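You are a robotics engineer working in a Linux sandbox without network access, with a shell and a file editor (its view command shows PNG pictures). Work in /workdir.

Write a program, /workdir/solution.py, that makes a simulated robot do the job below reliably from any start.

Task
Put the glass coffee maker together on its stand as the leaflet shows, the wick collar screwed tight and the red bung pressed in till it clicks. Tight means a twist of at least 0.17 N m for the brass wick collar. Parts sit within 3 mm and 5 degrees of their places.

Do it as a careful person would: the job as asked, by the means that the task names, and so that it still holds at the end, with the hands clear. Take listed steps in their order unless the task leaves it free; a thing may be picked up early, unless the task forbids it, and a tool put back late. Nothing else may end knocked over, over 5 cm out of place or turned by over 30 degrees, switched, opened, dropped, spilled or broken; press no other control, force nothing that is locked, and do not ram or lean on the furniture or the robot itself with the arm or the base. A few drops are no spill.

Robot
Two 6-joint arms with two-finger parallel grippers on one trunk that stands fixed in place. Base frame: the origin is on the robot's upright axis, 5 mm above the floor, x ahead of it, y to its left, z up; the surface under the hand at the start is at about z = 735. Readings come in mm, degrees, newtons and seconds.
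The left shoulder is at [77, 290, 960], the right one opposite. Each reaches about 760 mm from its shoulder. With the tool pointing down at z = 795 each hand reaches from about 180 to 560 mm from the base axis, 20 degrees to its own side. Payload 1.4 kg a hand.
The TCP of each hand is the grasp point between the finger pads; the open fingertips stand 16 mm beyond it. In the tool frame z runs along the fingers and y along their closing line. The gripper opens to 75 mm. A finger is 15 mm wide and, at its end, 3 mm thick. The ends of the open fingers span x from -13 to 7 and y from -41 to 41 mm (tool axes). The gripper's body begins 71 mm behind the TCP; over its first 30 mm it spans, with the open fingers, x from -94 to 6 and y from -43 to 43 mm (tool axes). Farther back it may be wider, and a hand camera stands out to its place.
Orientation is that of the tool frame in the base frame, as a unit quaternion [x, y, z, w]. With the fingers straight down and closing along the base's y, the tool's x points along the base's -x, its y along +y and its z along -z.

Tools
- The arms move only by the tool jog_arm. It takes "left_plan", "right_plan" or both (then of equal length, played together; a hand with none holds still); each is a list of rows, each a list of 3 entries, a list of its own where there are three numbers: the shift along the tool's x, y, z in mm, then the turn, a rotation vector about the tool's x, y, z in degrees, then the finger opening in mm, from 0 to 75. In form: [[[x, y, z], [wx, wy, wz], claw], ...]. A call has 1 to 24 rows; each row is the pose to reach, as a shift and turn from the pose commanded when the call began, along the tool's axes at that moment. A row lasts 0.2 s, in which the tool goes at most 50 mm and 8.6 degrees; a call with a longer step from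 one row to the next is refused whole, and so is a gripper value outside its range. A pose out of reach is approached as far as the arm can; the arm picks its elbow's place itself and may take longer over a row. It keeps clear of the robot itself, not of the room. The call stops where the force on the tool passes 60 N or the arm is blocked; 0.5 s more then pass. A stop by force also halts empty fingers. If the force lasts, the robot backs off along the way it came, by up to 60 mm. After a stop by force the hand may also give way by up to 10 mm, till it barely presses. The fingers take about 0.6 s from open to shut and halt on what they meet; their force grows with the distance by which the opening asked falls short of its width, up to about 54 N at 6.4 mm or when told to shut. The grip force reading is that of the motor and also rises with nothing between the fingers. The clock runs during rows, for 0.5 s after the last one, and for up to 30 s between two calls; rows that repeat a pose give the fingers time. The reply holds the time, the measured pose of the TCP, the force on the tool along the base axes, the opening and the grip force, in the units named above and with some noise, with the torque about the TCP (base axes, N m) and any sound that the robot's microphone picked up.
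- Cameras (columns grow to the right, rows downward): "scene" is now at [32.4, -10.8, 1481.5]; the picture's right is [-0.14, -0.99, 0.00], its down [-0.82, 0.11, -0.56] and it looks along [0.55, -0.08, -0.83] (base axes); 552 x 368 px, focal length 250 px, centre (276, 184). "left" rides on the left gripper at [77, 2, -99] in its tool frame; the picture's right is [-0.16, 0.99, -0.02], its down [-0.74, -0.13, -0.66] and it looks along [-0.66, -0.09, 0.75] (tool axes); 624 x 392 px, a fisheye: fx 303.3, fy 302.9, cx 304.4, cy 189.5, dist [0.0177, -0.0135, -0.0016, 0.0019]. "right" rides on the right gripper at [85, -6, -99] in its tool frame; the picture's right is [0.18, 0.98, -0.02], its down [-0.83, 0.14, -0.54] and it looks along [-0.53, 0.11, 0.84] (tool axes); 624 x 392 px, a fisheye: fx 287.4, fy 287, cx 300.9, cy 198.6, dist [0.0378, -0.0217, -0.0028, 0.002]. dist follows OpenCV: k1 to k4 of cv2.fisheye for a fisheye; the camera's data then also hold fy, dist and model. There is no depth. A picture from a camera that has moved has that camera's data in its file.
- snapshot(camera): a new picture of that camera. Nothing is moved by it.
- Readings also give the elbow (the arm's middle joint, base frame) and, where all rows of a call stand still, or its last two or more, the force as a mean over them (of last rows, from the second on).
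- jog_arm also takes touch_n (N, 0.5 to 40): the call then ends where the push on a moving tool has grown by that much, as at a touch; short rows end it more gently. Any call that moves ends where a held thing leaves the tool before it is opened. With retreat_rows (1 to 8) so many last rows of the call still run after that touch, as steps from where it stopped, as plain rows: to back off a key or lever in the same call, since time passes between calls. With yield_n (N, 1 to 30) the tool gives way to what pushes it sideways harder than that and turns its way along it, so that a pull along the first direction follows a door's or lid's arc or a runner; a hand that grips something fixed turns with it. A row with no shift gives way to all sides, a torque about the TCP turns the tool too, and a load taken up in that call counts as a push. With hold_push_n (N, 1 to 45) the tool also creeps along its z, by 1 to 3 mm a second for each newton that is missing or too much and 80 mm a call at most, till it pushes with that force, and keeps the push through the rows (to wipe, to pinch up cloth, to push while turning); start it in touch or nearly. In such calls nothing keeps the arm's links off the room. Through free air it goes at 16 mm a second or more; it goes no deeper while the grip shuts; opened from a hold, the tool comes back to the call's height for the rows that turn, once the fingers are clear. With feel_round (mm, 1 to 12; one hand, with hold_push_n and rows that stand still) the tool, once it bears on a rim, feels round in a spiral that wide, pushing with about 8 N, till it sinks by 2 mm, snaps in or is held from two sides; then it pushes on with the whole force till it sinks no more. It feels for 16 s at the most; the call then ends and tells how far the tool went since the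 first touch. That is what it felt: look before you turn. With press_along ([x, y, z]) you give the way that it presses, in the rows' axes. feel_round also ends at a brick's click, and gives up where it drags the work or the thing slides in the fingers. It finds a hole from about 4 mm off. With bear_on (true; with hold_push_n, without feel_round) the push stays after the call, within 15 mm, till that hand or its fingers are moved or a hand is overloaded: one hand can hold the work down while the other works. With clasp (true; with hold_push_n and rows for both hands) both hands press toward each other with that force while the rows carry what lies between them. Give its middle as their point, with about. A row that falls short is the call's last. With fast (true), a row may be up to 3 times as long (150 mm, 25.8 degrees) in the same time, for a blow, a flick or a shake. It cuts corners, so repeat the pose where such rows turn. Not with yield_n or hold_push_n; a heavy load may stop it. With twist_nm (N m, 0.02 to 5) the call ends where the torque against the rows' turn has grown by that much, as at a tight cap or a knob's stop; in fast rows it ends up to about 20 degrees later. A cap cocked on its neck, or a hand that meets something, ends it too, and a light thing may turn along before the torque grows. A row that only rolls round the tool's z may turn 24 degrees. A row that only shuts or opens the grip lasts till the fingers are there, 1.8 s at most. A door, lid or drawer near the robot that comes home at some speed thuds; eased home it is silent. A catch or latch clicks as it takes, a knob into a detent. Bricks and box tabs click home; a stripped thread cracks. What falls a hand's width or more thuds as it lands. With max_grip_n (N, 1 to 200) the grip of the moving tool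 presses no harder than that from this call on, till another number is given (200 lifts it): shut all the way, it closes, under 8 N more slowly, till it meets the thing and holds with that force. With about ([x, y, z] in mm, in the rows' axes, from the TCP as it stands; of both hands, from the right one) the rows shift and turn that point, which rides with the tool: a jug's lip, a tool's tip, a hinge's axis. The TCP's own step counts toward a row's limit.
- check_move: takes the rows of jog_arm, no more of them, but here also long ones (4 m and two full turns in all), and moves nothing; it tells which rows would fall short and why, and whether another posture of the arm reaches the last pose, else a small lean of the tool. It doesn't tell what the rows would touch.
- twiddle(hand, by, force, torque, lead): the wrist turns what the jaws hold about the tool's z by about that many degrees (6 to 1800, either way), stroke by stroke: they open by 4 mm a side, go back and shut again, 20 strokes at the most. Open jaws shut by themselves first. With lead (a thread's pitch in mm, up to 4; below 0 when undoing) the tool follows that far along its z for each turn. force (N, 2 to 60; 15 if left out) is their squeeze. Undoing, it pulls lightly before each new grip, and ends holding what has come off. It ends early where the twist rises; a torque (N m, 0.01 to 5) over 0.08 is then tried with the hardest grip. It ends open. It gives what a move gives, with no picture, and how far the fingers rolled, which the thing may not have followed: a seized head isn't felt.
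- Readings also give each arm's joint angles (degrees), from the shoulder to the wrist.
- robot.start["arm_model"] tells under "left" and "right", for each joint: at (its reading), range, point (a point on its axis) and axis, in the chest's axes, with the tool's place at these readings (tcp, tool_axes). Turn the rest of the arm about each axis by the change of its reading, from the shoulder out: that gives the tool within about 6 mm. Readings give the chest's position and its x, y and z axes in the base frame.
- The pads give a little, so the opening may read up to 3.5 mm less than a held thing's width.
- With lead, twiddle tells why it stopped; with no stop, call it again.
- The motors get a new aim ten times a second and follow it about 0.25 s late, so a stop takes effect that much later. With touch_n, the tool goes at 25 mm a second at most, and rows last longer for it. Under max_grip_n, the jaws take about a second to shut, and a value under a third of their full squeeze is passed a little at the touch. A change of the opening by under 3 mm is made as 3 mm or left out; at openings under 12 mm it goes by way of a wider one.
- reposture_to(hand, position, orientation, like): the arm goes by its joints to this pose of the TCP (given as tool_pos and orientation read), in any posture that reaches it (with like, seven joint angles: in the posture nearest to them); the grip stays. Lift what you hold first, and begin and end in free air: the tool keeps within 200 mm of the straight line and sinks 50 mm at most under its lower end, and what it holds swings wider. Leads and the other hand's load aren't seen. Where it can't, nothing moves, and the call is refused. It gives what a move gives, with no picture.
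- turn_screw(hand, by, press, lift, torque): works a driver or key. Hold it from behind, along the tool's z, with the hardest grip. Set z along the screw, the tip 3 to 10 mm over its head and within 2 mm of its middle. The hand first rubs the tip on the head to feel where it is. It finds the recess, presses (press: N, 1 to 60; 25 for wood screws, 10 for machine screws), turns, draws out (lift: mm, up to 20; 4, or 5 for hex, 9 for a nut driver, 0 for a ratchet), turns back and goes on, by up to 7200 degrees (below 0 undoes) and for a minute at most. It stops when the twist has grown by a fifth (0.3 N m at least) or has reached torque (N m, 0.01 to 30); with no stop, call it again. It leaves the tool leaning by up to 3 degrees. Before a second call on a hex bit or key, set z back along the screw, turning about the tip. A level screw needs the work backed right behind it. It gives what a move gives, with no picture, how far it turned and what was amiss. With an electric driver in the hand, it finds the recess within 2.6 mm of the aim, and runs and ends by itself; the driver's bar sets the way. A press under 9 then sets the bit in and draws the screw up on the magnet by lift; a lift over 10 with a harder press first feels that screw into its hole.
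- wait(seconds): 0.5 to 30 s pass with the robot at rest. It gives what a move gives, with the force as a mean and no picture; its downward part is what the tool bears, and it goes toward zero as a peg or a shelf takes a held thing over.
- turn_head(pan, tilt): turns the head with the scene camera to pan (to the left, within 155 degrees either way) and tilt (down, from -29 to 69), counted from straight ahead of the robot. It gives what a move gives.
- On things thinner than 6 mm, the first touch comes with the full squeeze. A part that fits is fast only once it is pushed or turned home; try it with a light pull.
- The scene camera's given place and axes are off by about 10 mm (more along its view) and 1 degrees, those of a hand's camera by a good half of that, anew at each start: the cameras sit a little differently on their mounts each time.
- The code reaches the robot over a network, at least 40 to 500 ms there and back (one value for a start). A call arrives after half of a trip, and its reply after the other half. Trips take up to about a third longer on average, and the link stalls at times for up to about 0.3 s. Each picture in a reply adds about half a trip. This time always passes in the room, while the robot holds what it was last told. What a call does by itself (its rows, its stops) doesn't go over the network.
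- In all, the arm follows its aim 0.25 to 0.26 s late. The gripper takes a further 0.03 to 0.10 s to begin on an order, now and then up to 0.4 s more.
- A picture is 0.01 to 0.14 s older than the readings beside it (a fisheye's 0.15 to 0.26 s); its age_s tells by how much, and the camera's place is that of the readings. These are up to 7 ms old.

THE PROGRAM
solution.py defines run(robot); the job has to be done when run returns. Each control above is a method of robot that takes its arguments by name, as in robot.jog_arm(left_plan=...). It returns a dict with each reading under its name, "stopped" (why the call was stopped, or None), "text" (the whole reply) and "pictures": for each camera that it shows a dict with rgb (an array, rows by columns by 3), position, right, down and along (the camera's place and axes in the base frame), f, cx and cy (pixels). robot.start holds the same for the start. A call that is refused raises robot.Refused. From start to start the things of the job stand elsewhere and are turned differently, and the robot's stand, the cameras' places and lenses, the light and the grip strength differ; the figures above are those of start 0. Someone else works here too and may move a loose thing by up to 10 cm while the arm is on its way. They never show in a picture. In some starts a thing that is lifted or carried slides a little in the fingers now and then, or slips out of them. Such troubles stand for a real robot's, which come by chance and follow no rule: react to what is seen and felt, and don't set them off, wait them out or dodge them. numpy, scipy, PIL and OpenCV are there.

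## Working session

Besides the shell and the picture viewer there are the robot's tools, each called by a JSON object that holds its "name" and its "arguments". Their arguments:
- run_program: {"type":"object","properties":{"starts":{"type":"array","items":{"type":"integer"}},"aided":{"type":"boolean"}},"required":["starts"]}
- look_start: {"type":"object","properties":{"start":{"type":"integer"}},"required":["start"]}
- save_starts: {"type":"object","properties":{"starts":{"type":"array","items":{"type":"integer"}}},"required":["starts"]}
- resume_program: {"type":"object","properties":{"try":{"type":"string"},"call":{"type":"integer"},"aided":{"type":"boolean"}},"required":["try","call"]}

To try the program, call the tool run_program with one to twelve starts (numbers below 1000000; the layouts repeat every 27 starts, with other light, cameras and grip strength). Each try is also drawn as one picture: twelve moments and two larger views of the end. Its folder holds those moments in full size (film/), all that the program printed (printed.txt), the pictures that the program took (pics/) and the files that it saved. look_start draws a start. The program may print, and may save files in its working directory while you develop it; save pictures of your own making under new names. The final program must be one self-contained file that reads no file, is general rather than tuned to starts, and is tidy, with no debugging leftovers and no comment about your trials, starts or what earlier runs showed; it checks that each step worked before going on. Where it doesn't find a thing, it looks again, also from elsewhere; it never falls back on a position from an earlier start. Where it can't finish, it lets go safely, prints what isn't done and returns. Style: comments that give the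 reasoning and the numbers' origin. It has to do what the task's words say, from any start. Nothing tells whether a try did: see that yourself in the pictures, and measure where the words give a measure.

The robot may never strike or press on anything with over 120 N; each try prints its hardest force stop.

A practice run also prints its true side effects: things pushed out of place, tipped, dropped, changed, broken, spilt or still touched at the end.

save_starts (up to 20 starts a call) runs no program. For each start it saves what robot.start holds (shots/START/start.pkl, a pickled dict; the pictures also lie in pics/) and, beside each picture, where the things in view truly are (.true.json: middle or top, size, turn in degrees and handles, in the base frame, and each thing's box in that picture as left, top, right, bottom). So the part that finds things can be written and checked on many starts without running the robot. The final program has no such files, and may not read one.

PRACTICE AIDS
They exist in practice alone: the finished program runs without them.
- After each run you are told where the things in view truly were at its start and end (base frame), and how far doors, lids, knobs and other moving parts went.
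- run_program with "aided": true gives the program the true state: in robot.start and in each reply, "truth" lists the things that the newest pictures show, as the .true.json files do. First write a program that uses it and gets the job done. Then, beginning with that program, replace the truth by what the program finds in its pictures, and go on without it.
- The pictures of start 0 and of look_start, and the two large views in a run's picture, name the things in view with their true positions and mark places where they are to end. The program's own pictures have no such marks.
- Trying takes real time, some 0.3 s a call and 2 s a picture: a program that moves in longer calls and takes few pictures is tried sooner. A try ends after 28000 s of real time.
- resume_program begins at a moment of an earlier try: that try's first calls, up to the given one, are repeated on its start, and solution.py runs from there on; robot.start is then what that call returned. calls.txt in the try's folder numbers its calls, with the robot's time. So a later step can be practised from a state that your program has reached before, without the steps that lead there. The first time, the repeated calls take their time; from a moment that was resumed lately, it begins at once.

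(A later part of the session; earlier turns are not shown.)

```bash
cd /workdir; ls; wc -l src/*.py; ls runs | tail -20
```

```text
__pycache__
dev
pics
runs
shots
solution.py
src
src_old
src_v1
src_v10
src_v2
src_v3
src_v4
src_v5
src_v6
src_v7
src_v8
src_v9
start0
v
    12 src/05_head.py
   142 src/10_geometry.py
   105 src/20_arm.py
   140 src/25_view.py
   135 src/30_calib.py
    79 src/40_shapes.py
   101 src/45_parts.py
   112 src/50_fit.py
    80 src/55_search.py
    88 src/60_world.py
   337 src/70_rig.py
   415 src/80_sight.py
   473 src/85_handle.py
   437 src/90_job.py
    11 src/95_run.py
  2667 total
050_start81
050_start82
050_start83
050_start84
050_start85
050_start86
050_start87
050_start88
050_start89
050_start90
051_start100
051_start101
051_start102
051_start103
051_start104
051_start91
051_start92
051_start93
051_start94
051_start96
```

```bash
cd /workdir; cat runs/051_start102/printed.txt | tail -30; grep -n "TROUBLE\|== mark" runs/051_start102/dbg.txt
```

```text
The wick collar holds a twist of 0.43 N m.
The bung has clicked.
Putting the filter rod into the funnel: the rod does not sit right
Putting the filter rod into the funnel: no hand can stand the rod up again
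Putting the filter rod into the funnel: no hand can stand the rod up again
Putting the filter rod into the funnel: no hand can stand the rod up again
Putting the filter rod into the funnel: no hand can stand the rod up again
2:== mark step0 call 72
173:== mark step1 call 358
246:== mark step2 call 428
248:== mark step3 call 429
337:== mark step4 call 500
391:== mark step5 call 548
420:== mark step6 call 576
506:== mark step7 call 630
599:TROUBLE 695 Trouble('the rod does not sit right') assemble < <lambda>
608:== mark trouble1 call 695
635:TROUBLE 834 Trouble('no hand can stand the rod up again') turn_over < fetch < assemble < <lambda>
643:== mark trouble2 call 834
656:TROUBLE 838 Trouble('no hand can stand the rod up again') turn_over < fetch < assemble < <lambda>
665:== mark trouble3 call 838
678:TROUBLE 842 Trouble('no hand can stand the rod up again') turn_over < fetch < assemble < <lambda>
687:== mark trouble4 call 842
700:TROUBLE 846 Trouble('no hand can stand the rod up again') turn_over < fetch < assemble < <lambda>
709:== mark trouble5 call 846
```

```bash
cd /workdir; sed -n 500,645p runs/051_start102/dbg.txt | cut -c1-260
```

```text
628 1059s >is_home funnel right
     fit ^bung    [630] d [ 4.6 -0.4 -3. ] rot [-0. -0. -0.] share 0.57 n 100
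     fit ^bung    [630] d [ 3.4 -1.1 -2.8] rot [-0. -0. -0.] share 0.55 n 100
     fit ^bung    [630] d [ 2.7  1.4 -0.7] rot [-0. -0.  0.] share 0.56 n 98
     fit funnel   [630] d [0.1 0.1 1.7] rot [-0.8  1.2 -0. ] share 0.74 n 301
   home True | true [494.0, -77.0] foot 857.0 tilt 0
== mark step7 call 630
   time 1060.5
630 1060s >assemble rod
630 1060s >fetch rod [495.5 -73.5 938.9]
631 1067s >pick rod Plan(score=34.0, hand='right', pitch=44)
633 1073s >review right [ 474.4 -211.2  851.5]
633 1073s >close_on right rod 12.108994861366103
     fit rod      [635] d [-2.   0.3  0. ] rot [ 0.1  0.5 -0. ] share 0.86 n 101
     fit rod      [635] d [-2.6  0.2  0.5] rot [ 0.1  0.4 -0. ] share 0.89 n 105
     fit rod      [638] d [-0.4 -0.3  0.2] rot [-0.1  0.2  0. ] share 0.84 n 120
     fit rod      [638] d [-0.4 -0.3  0.2] rot [-0.1  0.1  0. ] share 0.84 n 120
   closed True 12.6 | true [475.0, -212.0] foot 761.0 tilt 1
     lift F 0.0 [ 0.5 -0.6 -2.3] z 853 ang 0.2
     lift F 0.5 [ 0.5 -0.9 -1.2] z 872 ang 0.3
     lift F 0.7 [ 2.3 -0.9  1.9] z 894 ang 0.7
     lift F 0.3 [-0.8 -0.9 -1.3] z 899 ang 0.1
644 1088s >measure_grip right
     fit rod      [646] d [-0.1  0.   0.1] rot [-0.3 -0.3  0.3] share 0.73 n 148
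     fit rod      [646] d [ 0.1 -0.  -0.2] rot [-0.4 -0.8  0.4] share 0.71 n 148
   grip None [ 476.7 -211.7  801.3] lean 0.7 | true [474.0, -213.0] foot 807.0 tilt 1
646 1089s >insert right Seat(host='funnel', height=86.5, entry=105.5, mouth=140.0, push=0, lean=22)
646 1089s >bring right [495.5 -73.5 938.9]
647 1095s >measure_grip right
     fit rod      [649] d [ 0.2 -0.   0. ] rot [-0.1  0.5  0.1] share 0.78 n 147
     fit rod      [649] d [-1.4 -0.1  2.1] rot [-0.1  2.2  0.1] share 0.76 n 148
   grip None [ 446.2 -101.1 1088.2] lean 21.5 | true [425.0, -110.0] foot 1090.0 tilt 22
650 1098s >measure_grip right
     fit rod      [652] d [-0.2 -0.   0.1] rot [ 0.1  0.1 -0.1] share 0.74 n 148
     fit rod      [652] d [-1.5 -0.   1.9] rot [ 0.1  1.5 -0.1] share 0.70 n 148
   grip None [ 496.   -73.9 1062. ] lean 21.3 | true [475.0, -82.0] foot 1064.0 tilt 22
652 1100s >review right [495.5 -73.5 938.9]
652 1100s >enter right Seat(host='funnel', height=86.5, entry=105.5, mouth=140.0, push=0, lean=22) 27.492488993157036
653 1102s >line_up right Seat(host='funnel', height=86.5, entry=105.5, mouth=140.0, push=0, lean=22) 27.492488993157036
653 1102s >watch left
     fit ^funnel  [656] d [ 8.7 -3.3 -1.4] rot [-0.  0. -0.] share 0.63 n 308
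     fit ^funnel  [656] d [ 3.  -0.1 -1. ] rot [-0.  0. -0.] share 0.61 n 316
     fit ^funnel  [656] d [ 2.9 -0.2 -0.8] rot [-0.  0. -0.] share 0.61 n 317
     fit ^funnel  [659] d [ 3.9 -2.3 -1.8] rot [-0. -0.  0.] share 0.77 n 429
     fit ^funnel  [659] d [ 3.8 -2.  -1.8] rot [-0.  0.  0.] share 0.78 n 429
     fit ^funnel  [659] d [ 0.4 -2.6 -0.5] rot [-0. -0.  0.] share 0.78 n 429
     fit ^funnel  [661] d [0. 0. 0.] rot [0. 0. 0.] share 0.00 n 0
     fit ^funnel  [661] d [0. 0. 0.] rot [0. 0. 0.] share 0.00 n 0
     fit ^funnel  [661] d [0. 0. 0.] rot [0. 0. 0.] share 0.00 n 0
     fit rod      [656, 659] d [-3.8  3.5  1.6] rot [ 0.5 -0.5  0.1] share 0.79 n 188
     fit ^funnel  [665] d [ 4.4 -1.8 -1.7] rot [-0.  0.  0.] share 0.77 n 429
     fit ^funnel  [665] d [ 4.3 -1.5 -1.7] rot [-0.  0.  0.] share 0.77 n 429
     fit ^funnel  [665] d [ 0.3 -2.3 -0.5] rot [-0. -0.  0.] share 0.77 n 429
     fit ^funnel  [667] d [0. 0. 0.] rot [0. 0. 0.] share 0.00 n 0
     fit ^funnel  [667] d [0. 0. 0.] rot [0. 0. 0.] share 0.00 n 0
     fit ^funnel  [667] d [0. 0. 0.] rot [0. 0. 0.] share 0.00 n 0
     fit rod      [665] d [0.3 0.1 0.3] rot [0. 0. 0.] share 0.79 n 107
   ease in rod [-0.5 -0.6  2.3] | true [481.0, -85.0] foot 1033.0 tilt 16
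669 1133s >lower right Seat(host='funnel', height=86.5, entry=105.5, mouth=140.0, push=0, lean=22) 27.492488993157036
   ease in rod [ 0.7  0.  -0.1] | true [492.0, -79.0] foot 957.0 tilt 3
677 1149s >release right
   ! 679 {'heard': 'thud'}
680 1154s >is_home rod right
     fit ^funnel  [682] d [ 4.6 -0.6 -2.6] rot [ 0.  0. -0.] share 0.62 n 434
     fit ^funnel  [682] d [ 4.4 -0.7 -2.5] rot [ 0.  0. -0.] share 0.66 n 437
     fit ^funnel  [682] d [ 3.4  1.9 -1.9] rot [ 0.  0. -0.] share 0.64 n 437
     fit rod      [682] d [-1.9  0.4 -5.1] rot [0.2 0.1 0. ] share 0.04 n 68
     fit rod      [] d [0. 0. 0.] rot [0. 0. 0.] share 0.00 n 0
682 1155s >watch left
     fit ^funnel  [682] d [ 4.6 -0.6 -2.6] rot [ 0.  0. -0.] share 0.62 n 434
     fit ^funnel  [682] d [ 4.4 -0.7 -2.5] rot [ 0.  0. -0.] share 0.66 n 437
     fit ^funnel  [682] d [ 3.4  1.9 -1.9] rot [ 0.  0. -0.] share 0.64 n 437
     fit ^funnel  [685] d [ 2.  -0.4 -0.9] rot [-0. -0. -0.] share 0.72 n 316
     fit ^funnel  [685] d [ 1.6 -0.1 -0.9] rot [-0. -0. -0.] share 0.73 n 316
     fit ^funnel  [685] d [ 1.4 -0.7 -0.3] rot [-0. -0. -0.] share 0.72 n 316
     fit ^funnel  [688] d [ 2.8 -2.  -2.2] rot [-0. -0.  0.] share 0.67 n 418
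     fit ^funnel  [688] d [ 2.8 -1.9 -2.2] rot [-0.  0.  0.] share 0.67 n 418
     fit ^funnel  [688] d [ 0.  -2.  -0.5] rot [-0. -0.  0.] share 0.65 n 418
     fit rod      [685, 688, 682] d [ 0.   0.2 -4.6] rot [-0.3  0.2 -0. ] share 0.13 n 181
     fit rod      [688, 682] d [-0.1 -0.1 -5.5] rot [ 0.1 -0.1 -0. ] share 0.20 n 115
688 1168s >watch right
     fit ^funnel  [682] d [ 4.6 -0.6 -2.6] rot [ 0.  0. -0.] share 0.62 n 434
     fit ^funnel  [682] d [ 4.4 -0.7 -2.5] rot [ 0.  0. -0.] share 0.66 n 437
     fit ^funnel  [682] d [ 3.4  1.9 -1.9] rot [ 0.  0. -0.] share 0.64 n 437
     fit ^funnel  [685] d [ 2.  -0.4 -0.9] rot [-0. -0. -0.] share 0.72 n 316
     fit ^funnel  [685] d [ 1.6 -0.1 -0.9] rot [-0. -0. -0.] share 0.73 n 316
     fit ^funnel  [685] d [ 1.4 -0.7 -0.3] rot [-0. -0. -0.] share 0.72 n 316
     fit ^funnel  [688] d [ 2.8 -2.  -2.2] rot [-0. -0.  0.] share 0.67 n 418
     fit ^funnel  [688] d [ 2.8 -1.9 -2.2] rot [-0.  0.  0.] share 0.67 n 418
     fit ^funnel  [688] d [ 0.  -2.  -0.5] rot [-0. -0.  0.] share 0.65 n 418
     fit ^funnel  [692] d [ 4.2  1.  -3.7] rot [-0.  0.  0.] share 0.59 n 409
     fit ^funnel  [692] d [ 4.1  0.6 -3.5] rot [-0.  0.  0.] share 0.55 n 407
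     fit ^funnel  [692] d [ 0.6  2.5 -1. ] rot [-0.  0.  0.] share 0.56 n 410
     fit ^funnel  [695] d [ 9.  -3.6 -2.7] rot [-0.  0. -0.] share 0.77 n 362
     fit ^funnel  [695] d [ 6.7 -3.5 -2.6] rot [0. 0. 0.] share 0.74 n 364
     fit ^funnel  [695] d [ 7.3  0.4 -1.2] rot [ 0.  0. -0.] share 0.74 n 363
     fit rod      [692, 685, 695, 688, 682] d [ 0.2 -0.4 -3. ] rot [0.  0.6 0. ] share 0.14 n 285
     fit rod      [685, 695, 688, 682] d [ 0.1  0.1 -2.9] rot [-0.4  0.4 -0. ] share 0.14 n 238
   home False | true [667.0, 201.0] foot 735.0 tilt 94
TROUBLE 695 Trouble('the rod does not sit right') assemble < <lambda>
      truth stand  [481.0, -75.0, 789.0] yaw -100.0 tilt 0 [744.0, 834.0]
      truth burner  [492.0, -77.0, 777.0] yaw -158.0 tilt 0 [758.0, 796.0]
      truth globe  [493.0, -77.0, 882.0] yaw -124.0 tilt 0 [820.0, 945.0]
      truth funnel  [493.0, -77.0, 953.0] yaw -60.0 tilt 0 [857.0, 1049.0]
      truth rod  [667.0, 201.0, 754.0] yaw -176.0 tilt 94 [735.0, 773.0]
      truth lid  [281.0, -61.0, 761.0] yaw -95.0 tilt 0 [744.0, 779.0]
      truth bung  [493.0, -77.0, 943.0] yaw -90.0 tilt 0 [930.0, 957.0]
      truth leaflet  [779.0, 159.0, 876.0] yaw -97.0 tilt 0 [744.0, 1009.0]
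== mark trouble1 call 695
   time 1182.5
695 1182s >recover the rod does not sit right
695 1182s >refresh
     fit lid      [699, 701] d [-0.4  0.1 -0.2] rot [0. 0. 0.] share 0.59 n 204
     fit lid      [699, 701] d [-0.5  0.  -0.2] rot [0. 0. 0.] share 0.59 n 204
     fit stand    [699, 701] d [ 2.  -0.7 -1.7] rot [-0.  0. -0.] share 0.70 n 421
     fit stand    [699, 701] d [ 2.1 -0.7 -1.7] rot [-0.   0.  -0.1] share 0.71 n 416
701 1195s >assemble rod
701 1195s >check rod right
701 1195s >watch right
     fit rod      [704, 708] d [-0.1 -2.1  0.8] rot [-0.1 -0.   0. ] share 0.13 n 224
     fit rod      [704, 708] d [-0.1 -2.5  0.7] rot [-0.  -0.1  0. ] share 0.12 n 226
     fit rod      [704, 708] d [-4.9 -0.9  0.5] rot [ 2.9  2.1 -0. ] share 0.15 n 232
708 1210s >search rod
708 1210s >watch right 4 (5, 15, 25) (200, 260) ('stand', 'lid', 'tube', 'socket', 'lamp', 'globe', 'bung', 'funnel', 'rod')
720 1225s >watch left 3 (10, 25, 40, 55)
729 1239s >watch right 3 (10, 25, 40, 55)
738 1258s >watch left 3 (10, 25, 40, 55)
   fallen rod [781.3 592.4 742.5] lean 92 head 9 share 0.29 n 170 | true [667.0, 201.0] foot 735.0 tilt 94
747 1274s >tour
805 1353s >watch left 3 (10, 25, 40, 55)
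814 1369s >watch right 3 (10, 25, 40, 55)
823 1388s >watch left 3 (10, 25, 40, 55)
   fallen rod [672.4 203.1 745.7] lean 94 head -91 share 0.72 n 269 | true [667.0, 201.0] foot 735.0 tilt 94
832 1408s >fetch rod [495.5 -73.5 938.9]
834 1418s >turn_over rod
TROUBLE 834 Trouble('no hand can stand the rod up again') turn_over < fetch < assemble < <lambda>
      truth stand  [481.0, -75.0, 789.0] yaw -100.0 tilt 0 [744.0, 834.0]
      truth burner  [492.0, -77.0, 777.0] yaw -158.0 tilt 0 [758.0, 796.0]
      truth funnel  [493.0, -77.0, 953.0] yaw -60.0 tilt 0 [857.0, 1049.0]
      truth rod  [667.0, 201.0, 754.0] yaw -176.0 tilt 94 [735.0, 773.0]
      truth lid  [281.0, -61.0, 761.0] yaw -95.0 tilt 0 [744.0, 779.0]
      truth bung  [493.0, -77.0, 943.0] yaw -90.0 tilt 0 [930.0, 957.0]
      truth leaflet  [779.0, 159.0, 876.0] yaw -97.0 tilt 0 [744.0, 1009.0]
== mark trouble2 call 834
   time 1418.4
834 1418s >recover no hand can stand the rod up again
```

```bash
cd /workdir; cat src/85_handle.py
```

```text
# ----------------------------------------------------------------- handling

# How each part is held: the height above its foot and the depth along the tool's z at which the
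# pads meet it, its width there, the opening for the approach, the squeeze (N; glass and rubber get little),
# the lift that frees it, and the hand's pitches, best first. Steep hands don't reach high or far;
# flat ones, beyond 50 degrees, have their camera on the table when they take a low part.
Hold = namedtuple("Hold", "height depth width opening squeeze lift pitches")
HOLDS = {
    "collar": Hold(11.0, 8, 30.0, 52, 200, 35, (0, 15, 30, 42)),
    "burner": Hold(14.0, 8, 52.0, 75, 30, 35, (25, 12, 38, 0, 46)),
    "lamp": Hold(40.0, 8, 30.0, 46, 200, 35, (50, 56, 40, 25, 0)),
    "globe": Hold(107.0, 2, 42.4, 68, 30, 35, (50, 40, 58, 66, 74)),
    "bung": Hold(23.5, 8, 43.0, 66, 9, 35, (36, 44, 26, 50, 15)),
    "funnel": Hold(146.0, 4, 72.0, 75, 25, 118, (70, 78, 86, 62)),    # low, to miss the wider rim
    "rod": Hold(91.0, 8, 13.2, 30, 25, 48, (44, 50, 56, 62, 68)),
    "lid": Hold(27.0, 8, 22.0, 46, 25, 35, (44, 50, 36, 25)),
}
# Where each part goes: onto which other, the height of its foot in that one's frame when home,
# how much higher it is when its tip is level with the mouth, and the height above which the other's
# edges belong to that mouth; all of these follow from the shapes. Then the push (N) that beds it
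# down, and by how many degrees it leans on arrival, because a flatter hand reaches higher.
Seat = namedtuple("Seat", "host height entry mouth push lean")
SEATS = {
    "collar": Seat("burner", 35.0, 3.0, 20.0, 4, 0),
    "lamp": Seat("stand", Stand.PLATE_TOP, 0.0, 12.0, 0, 0),
    "globe": Seat("stand", 75.5, 8.5, 12.0, 2, 0),
    "bung": Seat("globe", 110.5, 14.5, 92.0, 7, 0),
    "funnel": Seat("bung", -73.3, 100.0, 14.0, 3, 0),
    "rod": Seat("funnel", 86.5, 105.5, 140.0, 0, 22),
    "lid": Seat("funnel", 185.4, 6.6, 140.0, 0, 8),
}
RACK_SEATS = {name: Seat(post, RACK_FOOT[name], SHAPES[post].height - RACK_FOOT[name], SHAPES[post].height / 2, 0, 0)
              for name, post in RACK_POSTS.items()}
HOVER = 20.0    # how far above the mouth a part arrives
LEDGE = 24.5    # how far above its place the rod is when its tip is level with the top of the funnel's stem
Plan = namedtuple("Plan", "score hand pitch")


def hosts(name):
    """The parts that bear this one when it is home, from the top down."""
    return (SEATS[name].host, *hosts(SEATS[name].host)) if name in SEATS else ()


def neighbours(name, seat):
    """The parts that this one comes near in a seat."""
    return (seat.host, *hosts(seat.host)) + ("rod",) * (name == "lid")


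def hold_for(name, pitch):
    """The lamp's collar can only be had from above; from other sides it is taken by its body."""
    return HOLDS["burner" if name == "lamp" and not -12 < pitch < 66 else name]


def nominal_grip(name, pitch):
    """The part's pose in the tool frame when it is taken as intended."""
    hold, R = hold_for(name, pitch), hand_axes(0, pitch)
    # Fingers that come from below reach up past that spot, so theirs lies lower.
    return inverse(pose((hold.height - 9 * max(R[2, 2], 0)) * UP - hold.depth * R[:, 2], R))


@lru_cache(maxsize=None)
def can_hold(name, pitch):
    """Whether the fingers, at this pitch, meet no wider part of the thing first."""
    fingers = gripper_points(round(hold_for(name, pitch).width))
    return SHAPES[name].distance(apply(inverse(nominal_grip(name, pitch)), fingers)).min() > -1.5


def backed(T, distance):
    return shifted(T, -distance * T[:3, 2])


class Berth(namedtuple("Berth", "position rise lean touching hands pitches tilt heading",
                       defaults=(0, 0, (), HANDS, None, 0, None))):
    """A place for a part's foot; how high above it the part must be able to come, and its lean there;
    the things that it and the fingers may come near; and the hands and pitches that will do. A part
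    that lies has a tilt, and a heading toward which its top points unless that is left to the hand."""

    def tool(self, grip, yaw, height=0.0):
        """The tool's pose, at that yaw, that has the held part so high above the place."""
        side = np.copysign(1, grip_pitch(grip))    # a tilted part is always held from its upper side
        yaw = yaw if self.heading is None else self.heading + 180 * (side < 0)
        tilt = side * self.tilt - self.lean * max(height, 0) / max(self.rise, 1)
        R = turn([0, 0, yaw]) @ turn([0, tilt, 0]) @ turn([0, 0, -hand_yaw(inverse(grip))])
        return pose(self.position + height * UP, R) @ inverse(grip)

    def opening(self, hold):
        """A part that has fallen may lie close to something, so the fingers come with just 4 mm to spare a side."""
        return hold.opening if self.heading is None else min(hold.opening, hold.width + 8)

    def offsets(self):
        """The hand's yaws that are worth trying, from the arm's own direction. A part is laid down
        across that direction, since only sideways does the wrist lean far enough both ways to right it."""
        if self.heading is not None:
            return [0]
        return [90, -90] if TOPPLING < self.tilt < 180 else sorted(range(-90, 91, 15), key=abs)


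def flat_berth(position, **options):
    """For leaving a part on something flat: it comes in along the fingers, to just above it."""
    return Berth(position + 6 * UP, **options)


class Handler:
    """Taking parts, putting them down and fitting them together."""

    def __init__(self, rig, sight):
        self.rig, self.sight, self.world = rig, sight, rig.world
        self.missed = []    # the tool's poses in which the part in question could not be had

    # ---- planning

    def stance(self, hand, name, grip, berth, later=False):
        """Score and yaw of the best heading for a hand to have a part at a berth, or (-inf, None).

        For later, it doesn't count what the hand holds and where the other arm is now.
        """
        rig, opening, best = self.rig, berth.opening(hold_for(name, grip_pitch(grip))), (-np.inf, None)
        radial = bearing(berth.position - rig.models[hand].base)
        touching = ("table", name, *berth.touching, *HANDS * later)
        for offset in berth.offsets():
            T = berth.tool(grip, radial + offset)
            postures = [rig.solve(hand, T)]
            for other in (berth.tool(grip, radial + offset, berth.rise), backed(T, 60)):
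                postures.append(None if postures[-1] is None else rig.solve(hand, other, postures[0]))
            if postures[-1] is None:
                continue
            room = min(rig.clearance(hand, joints, opening, touching, bare=later) for joints in postures)
            score = min(room, 20) + min(*map(rig.models[hand].slack, postures), 14) - abs(offset) / 15
            score -= 12 * sum(apart(T, missed)[0] < 8 and apart(T, missed)[1] < 3 for missed in self.missed)
            if room > 3 and score > best[0]:
                best = (score, radial + offset)
            if best[0] > 33 - abs(offset) / 15:
                break
        return best

    def has_seat(self, name):
        """Whether this is a part that is let down into another, and that one stands ready."""
        return name not in ("burner", "lamp") and SEATS[name].host in self.world.places

    def on_host(self, name, T):
        return self.has_seat(name) and np.linalg.norm(T[:3, 3] - self.home(name)) < 30

    def source(self, name, T=None):
        """The berth from which a part is taken. If it leans a little, the spot where the pads meet it counts."""
        T, hold = self.world.places[name] if T is None else T, HOLDS[name]
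        touching = neighbours(name, SEATS[name]) if self.on_host(name, T) else ()
        if TOPPLING < lean(T) < 165:
            return Berth(T[:3, 3], 35, touching=touching, tilt=lean(T), heading=bearing(T[:3, 2]))
        foot = apply(T, hold.height * UP) - np.copysign(hold.height, T[2, 2]) * UP
        return Berth(foot, hold.lift, touching=touching, tilt=180 * (T[2, 2] < 0))

    def plan(self, name, source, goal):
        """The best hand and pitch with which to carry a part from one berth to another, or None."""
        plans = [Plan(-np.inf, "", 0)]
        for hand, (rank, pitch) in product(goal.hands, enumerate(goal.pitches or HOLDS[name].pitches)):
            if can_hold(name, pitch) and all(plan.score < 34 - 1.5 * rank for plan in plans):
                grip = nominal_grip(name, pitch)
                score = self.stance(hand, name, grip, source, later=True)[0]
                score = min(score, self.stance(hand, name, grip, goal, later=True)[0]) if score > -np.inf else score
                plans.append(Plan(score - 1.5 * rank, hand, pitch))
        return max(plans) if max(plans).score > -np.inf else None

    def free_spots(self, name, around):
        """Places on the table with room for a part, the nearest to a point first."""
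        world, radius = self.world, SHAPES[name].radius
        spots = PLOTS[::5, ::5].reshape(-1, 3) + world.table * UP
        spots = spots[(np.abs(spots - [420, 0, 0])[:, :2] <= [120, 340]).all(1)]    # where a steep hand reaches
        room = np.array([world.clearance(spot[None] + 10 * UP, ignore=("table", name)) for spot in spots]) - radius
        inland = world.inland(spots)
        cost = np.hypot(*(spots - around)[:, :2].T) - 3 * np.minimum(room, 55) - 3 * np.minimum(inland, INLAND)
        return [spots[n] for n in np.argsort(cost) if room[n] > 22 and inland[n] > radius + 15]

    def free_berths(self, name, around):
        """Berths on the table for a part, from upright to upside down."""
        spots = self.free_spots(name, np.array([380, np.clip(around[1], -250, 250), 0]))[:48:4]
        for tilt in sorted({*RESTS[name], max(RESTS[name][0], TOPPLING - 8)}):
            yield from (flat_berth(np.r_[spot[:2], resting(name, spot, tilt)[2, 3]], tilt=tilt) for spot in spots)

    def stopover(self, name, goal, reaches):
        """A free berth that passes a test and from which some hand can take the part on to the goal."""
        for spot in self.free_spots(name, goal.position * [0.85, 0.7, 1])[::3] if name not in RACK_FOOT else ():
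            if reaches(flat_berth(spot)) and self.plan(name, self.source(name, pose(spot)), goal):
                return flat_berth(spot)
        raise Trouble(f"no hand can bring the {name} to its place")

    # ---- taking and leaving

    def holder(self, name):
        return next((hand for hand, load in self.rig.loads.items() if load[0] == name), None)

    def close_on(self, hand, name, grip, yaw, backs=(25, 0)):
        """Bring the open fingers round a part and shut them. False if it is not there."""
        rig, hold = self.rig, hold_for(name, grip_pitch(grip))
        # Each look is from nearer and leaves less way to go by dead reckoning.
        for back in backs:
            if not self.sight.confirm(name, [rig.look(hand)]):
                return False
            tolerance = min(1.2 + back / 10, (hold.opening - hold.width) / 3.5)
            rig.settle(hand, backed(self.source(name).tool(grip, yaw), back), tolerance)
        rig.span[hand] = rig.grip(hand, 0, max_grip_n=hold.squeeze)
        give = 12 if name == "bung" else 4.5    # the pads give by up to 3.5 mm, rubber more
        if not -give < rig.span[hand] - hold.width < 2:
            return False
        grip = inverse(rig.tool(hand)) @ self.world.places.pop(name)
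        grip = spun(grip, hand_yaw(inverse(grip)))               # its y along the closing line
        grip[1, 3] -= apply(grip, hold.height * UP)[1]           # the pads have centred it
        rig.loads[hand] = name, grip
        self.world.loose.discard(name)
        return True

    def pick(self, name, plan):
        """Take a part and lift it, unless it or a neighbour turns out to be elsewhere."""
        rig, hold, hand = self.rig, hold_for(name, plan.pitch), plan.hand
        self.sight.rest(OTHER[hand])
        grip, source = nominal_grip(name, plan.pitch), self.source(name)
        yaw = self.stance(hand, name, grip, source)[1]
        if yaw is None:
            return
        self.missed.append(source.tool(grip, yaw))
        rig.travel(hand, rig.solve(hand, backed(source.tool(grip, yaw), 60), rig.solve(hand, source.tool(grip, yaw))))
        rig.grip(hand, source.opening(hold))
        if not self.sight.review(hand, source.tool(grip, yaw)[:3, 3], but=name):
            return
        if not self.close_on(hand, name, grip, yaw):
            rig.grip(hand, source.opening(hold))
            rig.move(hand, backed(source.tool(grip, yaw), 60), pace=8)
            self.sight.check(name, hand)
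            return
        self.missed.clear()
        rig.lift(hand, shifted(rig.tool(hand), source.rise * UP))
        self.sight.measure_grip(hand)

    def release(self, hand):
        """Let go and back out along the fingers."""
        rig, name = self.rig, self.rig.loads[hand][0]
        if name != "lid":    # that is too light to need it, and any move drags it off centre
            rig.relax(hand)
        self.world.places[name] = rig.held(hand)
        del rig.loads[hand]
        rig.grip(hand, np.clip(rig.span[hand] + 16, HOLDS[name].opening, OPEN))
        rig.move(hand, backed(rig.tool(hand), 60), pace=8)

    def bring(self, hand, berth):
        """Carry the held part to where it comes in to a berth; returns the hand's yaw there.

        Before a seat it stops short for a look, since a part that has slid down would strike the seat.
        """
        rig = self.rig
        self.sight.rest(OTHER[hand])
        for short in (60, 0) if berth.rise else (0,):
            name, grip = rig.loads[hand]
            yaw = self.stance(hand, name, grip, berth)[1]
            if yaw is None:
                raise Trouble(f"no room to put the {name} down")
            target = backed(berth.tool(grip, yaw, berth.rise), short if berth.rise else 55)
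            joints = rig.solve(hand, target, rig.solve(hand, berth.tool(grip, yaw)))
            if not short or joints is not None and rig.clearance(hand, joints) > 12:
                rig.travel(hand, joints)
                self.sight.measure_grip(hand)
        return yaw

    def set_down(self, hand, berth, yaw):
        rig, (name, grip) = self.rig, self.rig.loads[hand]
        rig.settle(hand, berth.tool(grip, yaw))
        # The arm is soft: an aim 2.5 mm too low presses with less than a newton.
        rig.move(hand, berth.tool(grip, yaw, -8.5), pace=2.5, free=False)
        self.release(hand)
        if berth.tilt < TOPPLING:
            foot = self.world.table if berth.tilt else berth.position[2] - 6
            self.world.places[name] = pose([*self.world.places[name][:2, 3], foot])

    def put(self, hand, berth):
        """Leave the held part on the table, unless something has been moved near the berth."""
        name = self.rig.loads[hand][0]
        yaw = self.bring(hand, berth)
        if self.sight.review(hand, berth.position):
            self.set_down(hand, berth, yaw)
            self.world.loose.add(name)
            if berth.tilt or not self.sight.confirm(name, [self.rig.look(hand)]):
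                self.sight.check(name, hand)

    def put_back(self, hand):
        """Return the held part to the rack."""
        name = self.rig.loads[hand][0]
        self.insert(hand, RACK_SEATS[name])
        self.release(hand)
        self.world.places[name] = pose(self.home(name, RACK_SEATS[name]))

    def turn_over(self, name):
        """Stand a fallen part up, or else lay it down so that the next go can."""
        source = self.source(name)
        for berth in self.free_berths(name, source.position):
            elsewhere = np.linalg.norm(berth.position - source.position) > 50
            if (-10 if elsewhere else 10) < source.tilt - berth.tilt < 115:
                # At best the hand leans as far one way to take it as the other way to leave it.
                pitches = [side * ((source.tilt + berth.tilt) / 2 + more)
                           for more in sorted(range(-48, 49, 8), key=abs) for side in (1, -1)]
                plan = self.plan(name, source, berth._replace(pitches=pitches))
                if plan:
                    self.pick(name, plan)
                    return self.put(plan.hand, berth) if self.holder(name) else None
        raise Trouble(f"no hand can stand the {name} up again")

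    def fetch(self, name, goal):
        """Get a part into a hand that can take it to the goal, by way of a stopover if none can at once."""
        for _ in range(10):
            hand = self.holder(name)
            if hand:
                self.sight.rest(OTHER[hand])
                grip = self.rig.loads[hand][1]

                def reaches(berth):
                    return self.stance(hand, name, grip, berth)[1] is not None

                suits = not goal.pitches or np.abs(np.subtract(goal.pitches, grip_pitch(grip))).min() < 7
                # A part that has slid so far that the lift did not free it needs a new grip.
                stuck = name in RACK_SEATS and self.has_entered(hand, RACK_SEATS[name])
                if hand in goal.hands and suits and not stuck and reaches(goal):
                    return hand
                if name in RACK_SEATS:
                    self.put_back(hand)
                else:
                    self.put(hand, self.stopover(name, goal, reaches))
                continue
            self.sight.step_back()
            source = self.source(name)
            plan = self.plan(name, source, goal)
            if plan:
                self.pick(name, plan)
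            elif source.tilt:
                self.turn_over(name)
            else:
                stopover = self.stopover(name, goal, lambda berth: self.plan(name, source, berth))
                self.pick(name, self.plan(name, source, stopover))
        raise Trouble(f"cannot get hold of the {name}")

    # ---- fitting

    def home(self, name, seat=None):
        """Where the part's foot is in a seat: its own, if none is given."""
        seat = seat or SEATS[name]
        return apply(self.world.places[seat.host], seat.mouth * UP) + (seat.height - seat.mouth) * UP

    def seat_berth(self, name, seat=None, **options):
        seat = seat or SEATS[name]
        return Berth(self.home(name, seat), seat.entry + HOVER, seat.lean, neighbours(name, seat), **options)

    def height_over(self, hand, berth):
        return (self.rig.held(hand)[:3, 3] - berth.position)[2]

    def has_entered(self, hand, seat):
        """Whether the held part's stem is down in the seat."""
        tip = self.rig.held(hand)[:3, 3] - self.home(self.rig.loads[hand][0], seat)
        return seat.entry > 20 and np.hypot(*tip[:2]) < 12 and tip[2] < seat.entry - 4

    def gauge(self, hand, seat, views, spread):
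        """Fit the held part against its seat, in the other hand's views and a new one of its own."""
        rig, name = self.rig, self.rig.loads[hand][0]
        sway = 1.0 if SHAPES[name].height > 50 else 0.5
        return self.sight.relate(name, rig.held(hand), [spread, spread, spread / 2, sway, sway, 0], seat,
                                 views + [rig.look(hand)], HOLDS[name].height / 2 * UP)

    def line_up(self, hand, seat, yaw):
        """Hold the part just over the mouth."""
        rig, name = self.rig, self.rig.loads[hand][0]
        berth, spread = self.seat_berth(name, seat), 3.0
        mouth = berth.position + seat.entry * UP
        views = self.sight.watch(OTHER[hand], [mouth, mouth + 25 * UP], through=berth.touching)
        for attempt in range(4):
            fit = self.gauge(hand, seat, views, spread)
            if not is_good(fit):
                raise Trouble(f"cannot see the {name} over the {seat.host}")
            grip = inverse(rig.tool(hand)) @ fit.T
            rig.loads[hand] = name, grip
            if attempt and np.linalg.norm((fit.T[:3, 3] - berth.position)[:2]) < 1.3:
                return
            rig.settle(hand, berth.tool(grip, yaw, seat.entry + 5), 0.8, grip[:3, 3])
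            views, spread = [rig.look(OTHER[hand])], 1.0

    def enter(self, hand, seat, yaw):
        """Get the held part's tip into the mouth. What lands on the rim instead holds the soft arm up."""
        rig, name = self.rig, self.rig.loads[hand][0]
        berth, has_stem = self.seat_berth(name, seat), name in RACK_SEATS
        depth = 14 if has_stem else 7    # a stem must also pass 6 mm of countersink
        inside = seat.entry - depth if seat.entry > depth else -1
        rig.settle(hand, berth.tool(rig.loads[hand][1], yaw, seat.entry + 10), 2.5)
        for attempt in range(4):
            self.line_up(hand, seat, yaw)
            # A stem that is held up swings away from the hand, so it is on the far side that it catches.
            nearer = -0.6 * attempt * has_stem * heading(yaw)
            rig.ease(hand, shifted(berth.tool(rig.loads[hand][1], yaw, inside), nearer), rows=10 + 5 * has_stem)
            is_in = self.height_over(hand, berth) < inside + 4
            # The lid has 3 mm of play, and what the parts under it are off comes on top of that.
            if is_in and name == "lid":
                fit = self.gauge(hand, seat, [rig.look(OTHER[hand])], 1.5)
                is_in = np.linalg.norm((fit.T[:3, 3] - berth.position)[:2]) < 1.1 + 0.3 * attempt
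            if is_in:
                return
            rig.move(hand, shifted(rig.tool(hand), 8 * UP), pace=3)
        raise Trouble(f"the {name} does not find the way into the {seat.host}")

    def insert(self, hand, seat):
        """Bring the held part to a seat and lower it in."""
        rig, berth = self.rig, self.seat_berth(self.rig.loads[hand][0], seat)
        if self.has_entered(hand, seat):
            return self.lower(hand, seat, hand_yaw(rig.tool(hand)))
        yaw = self.bring(hand, berth)
        if not self.sight.review(hand, berth.position):
            raise Trouble("something was moved")
        load = rig.loads[hand]
        try:
            self.enter(hand, seat, yaw)
            self.sight.rest(OTHER[hand])
            self.lower(hand, seat, yaw)
        except Trouble:
            # Lining up books the arm's own error at this posture to the grip, where it must not stay.
            if hand in rig.loads:
                rig.loads[hand] = load
            raise

    def lower(self, hand, seat, yaw):
        """Let the part that has entered a seat down all the way."""
        rig, (name, grip) = self.rig, self.rig.loads[hand]
        berth, fingers = self.seat_berth(name, seat), gripper_points(round(HOLDS[name].opening))
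        lowest = 0
        if seat is SEATS["rod"]:    # the fingers must stay off the funnel's rim, so the rod slides the last bit alone
            lowest = next((height for height in range(15, 30)
                           if self.world.clearance(apply(berth.tool(grip, yaw, height), fingers)) > 2.5), 30)
        halts = [height for height in (seat.entry - 30, seat.entry - 60)
                 if lowest < height < self.height_over(hand, berth)]
        for height in (*halts, lowest):
            if seat is SEATS["rod"] and height < LEDGE < self.height_over(hand, berth):
                self.find_stem(hand, berth, yaw, height)
            elif seat is not SEATS["lid"]:    # which is down as soon as it has entered
                rig.move(hand, berth.tool(grip, yaw, height), pace=3.5, free=False)
            if height == 0 and seat.push:
                self.bear(hand, berth.tool(grip, yaw), seat.push, apply(grip, HOLDS[name].height * UP))
            # On the way, the joints' friction alone can hold the part up by 7 mm.
            if self.height_over(hand, berth) > height + (10 if height in halts else 6):
                rig.lift(hand, berth.tool(grip, yaw, berth.rise))
                raise Trouble(f"the {name} sticks in the {seat.host}")

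    def find_stem(self, hand, berth, yaw, inside):
        """The funnel's stem opens in a flat ledge. A rod's tip that lands on that is tried a little to each side."""
        rig, grip = self.rig, self.rig.loads[hand][1]
        for aside in np.array([(0, 0, 0), (2.5, 0, 0), (-2.5, 0, 0), (0, 2.5, 0), (0, -2.5, 0), (0, 0, 0)]):
            rig.settle(hand, shifted(berth.tool(grip, yaw, LEDGE + 7), aside), 0.8, grip[:3, 3])
            rig.ease(hand, shifted(berth.tool(grip, yaw, inside), aside), rows=10)
            if self.height_over(hand, berth) < inside + 3.5:
                return

    def bear(self, hand, T, push, point):
        """Push down for a moment."""
        for force in (*np.linspace(0, push, int(push / 4) + 2)[1:], 0):
            self.rig.follow(hand, [T], 8, -force * UP, point)

    def is_home(self, name, hand):
        """Whether a part that has been let go sits well within the 3 mm and 5 degrees that are allowed."""
        seat, home = SEATS[name], pose(self.home(name))
        mouth, pivot = home[:3, 3] + max(seat.entry, 10) * UP, max(seat.entry, 10) * UP
        self.world.places[name], views = home, [self.rig.look(hand)]
        for watcher in (OTHER[hand], hand, None):
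            fit = self.sight.relate(name, home, [2, 2, 2.5, 2, 2, 0], seat, views, pivot)
            miss = middle(name, fit.T) - middle(name, home)
            miss[2] = max(miss[2], 0)    # it cannot be too deep
            if is_good(fit) and np.linalg.norm(miss) < 2.6 and lean(fit.T) < 4:
                return True
            if watcher:
                views += self.sight.watch(watcher, [mouth], through=(name, *hosts(name)))
        self.world.places[name] = fit.T
        return False
```

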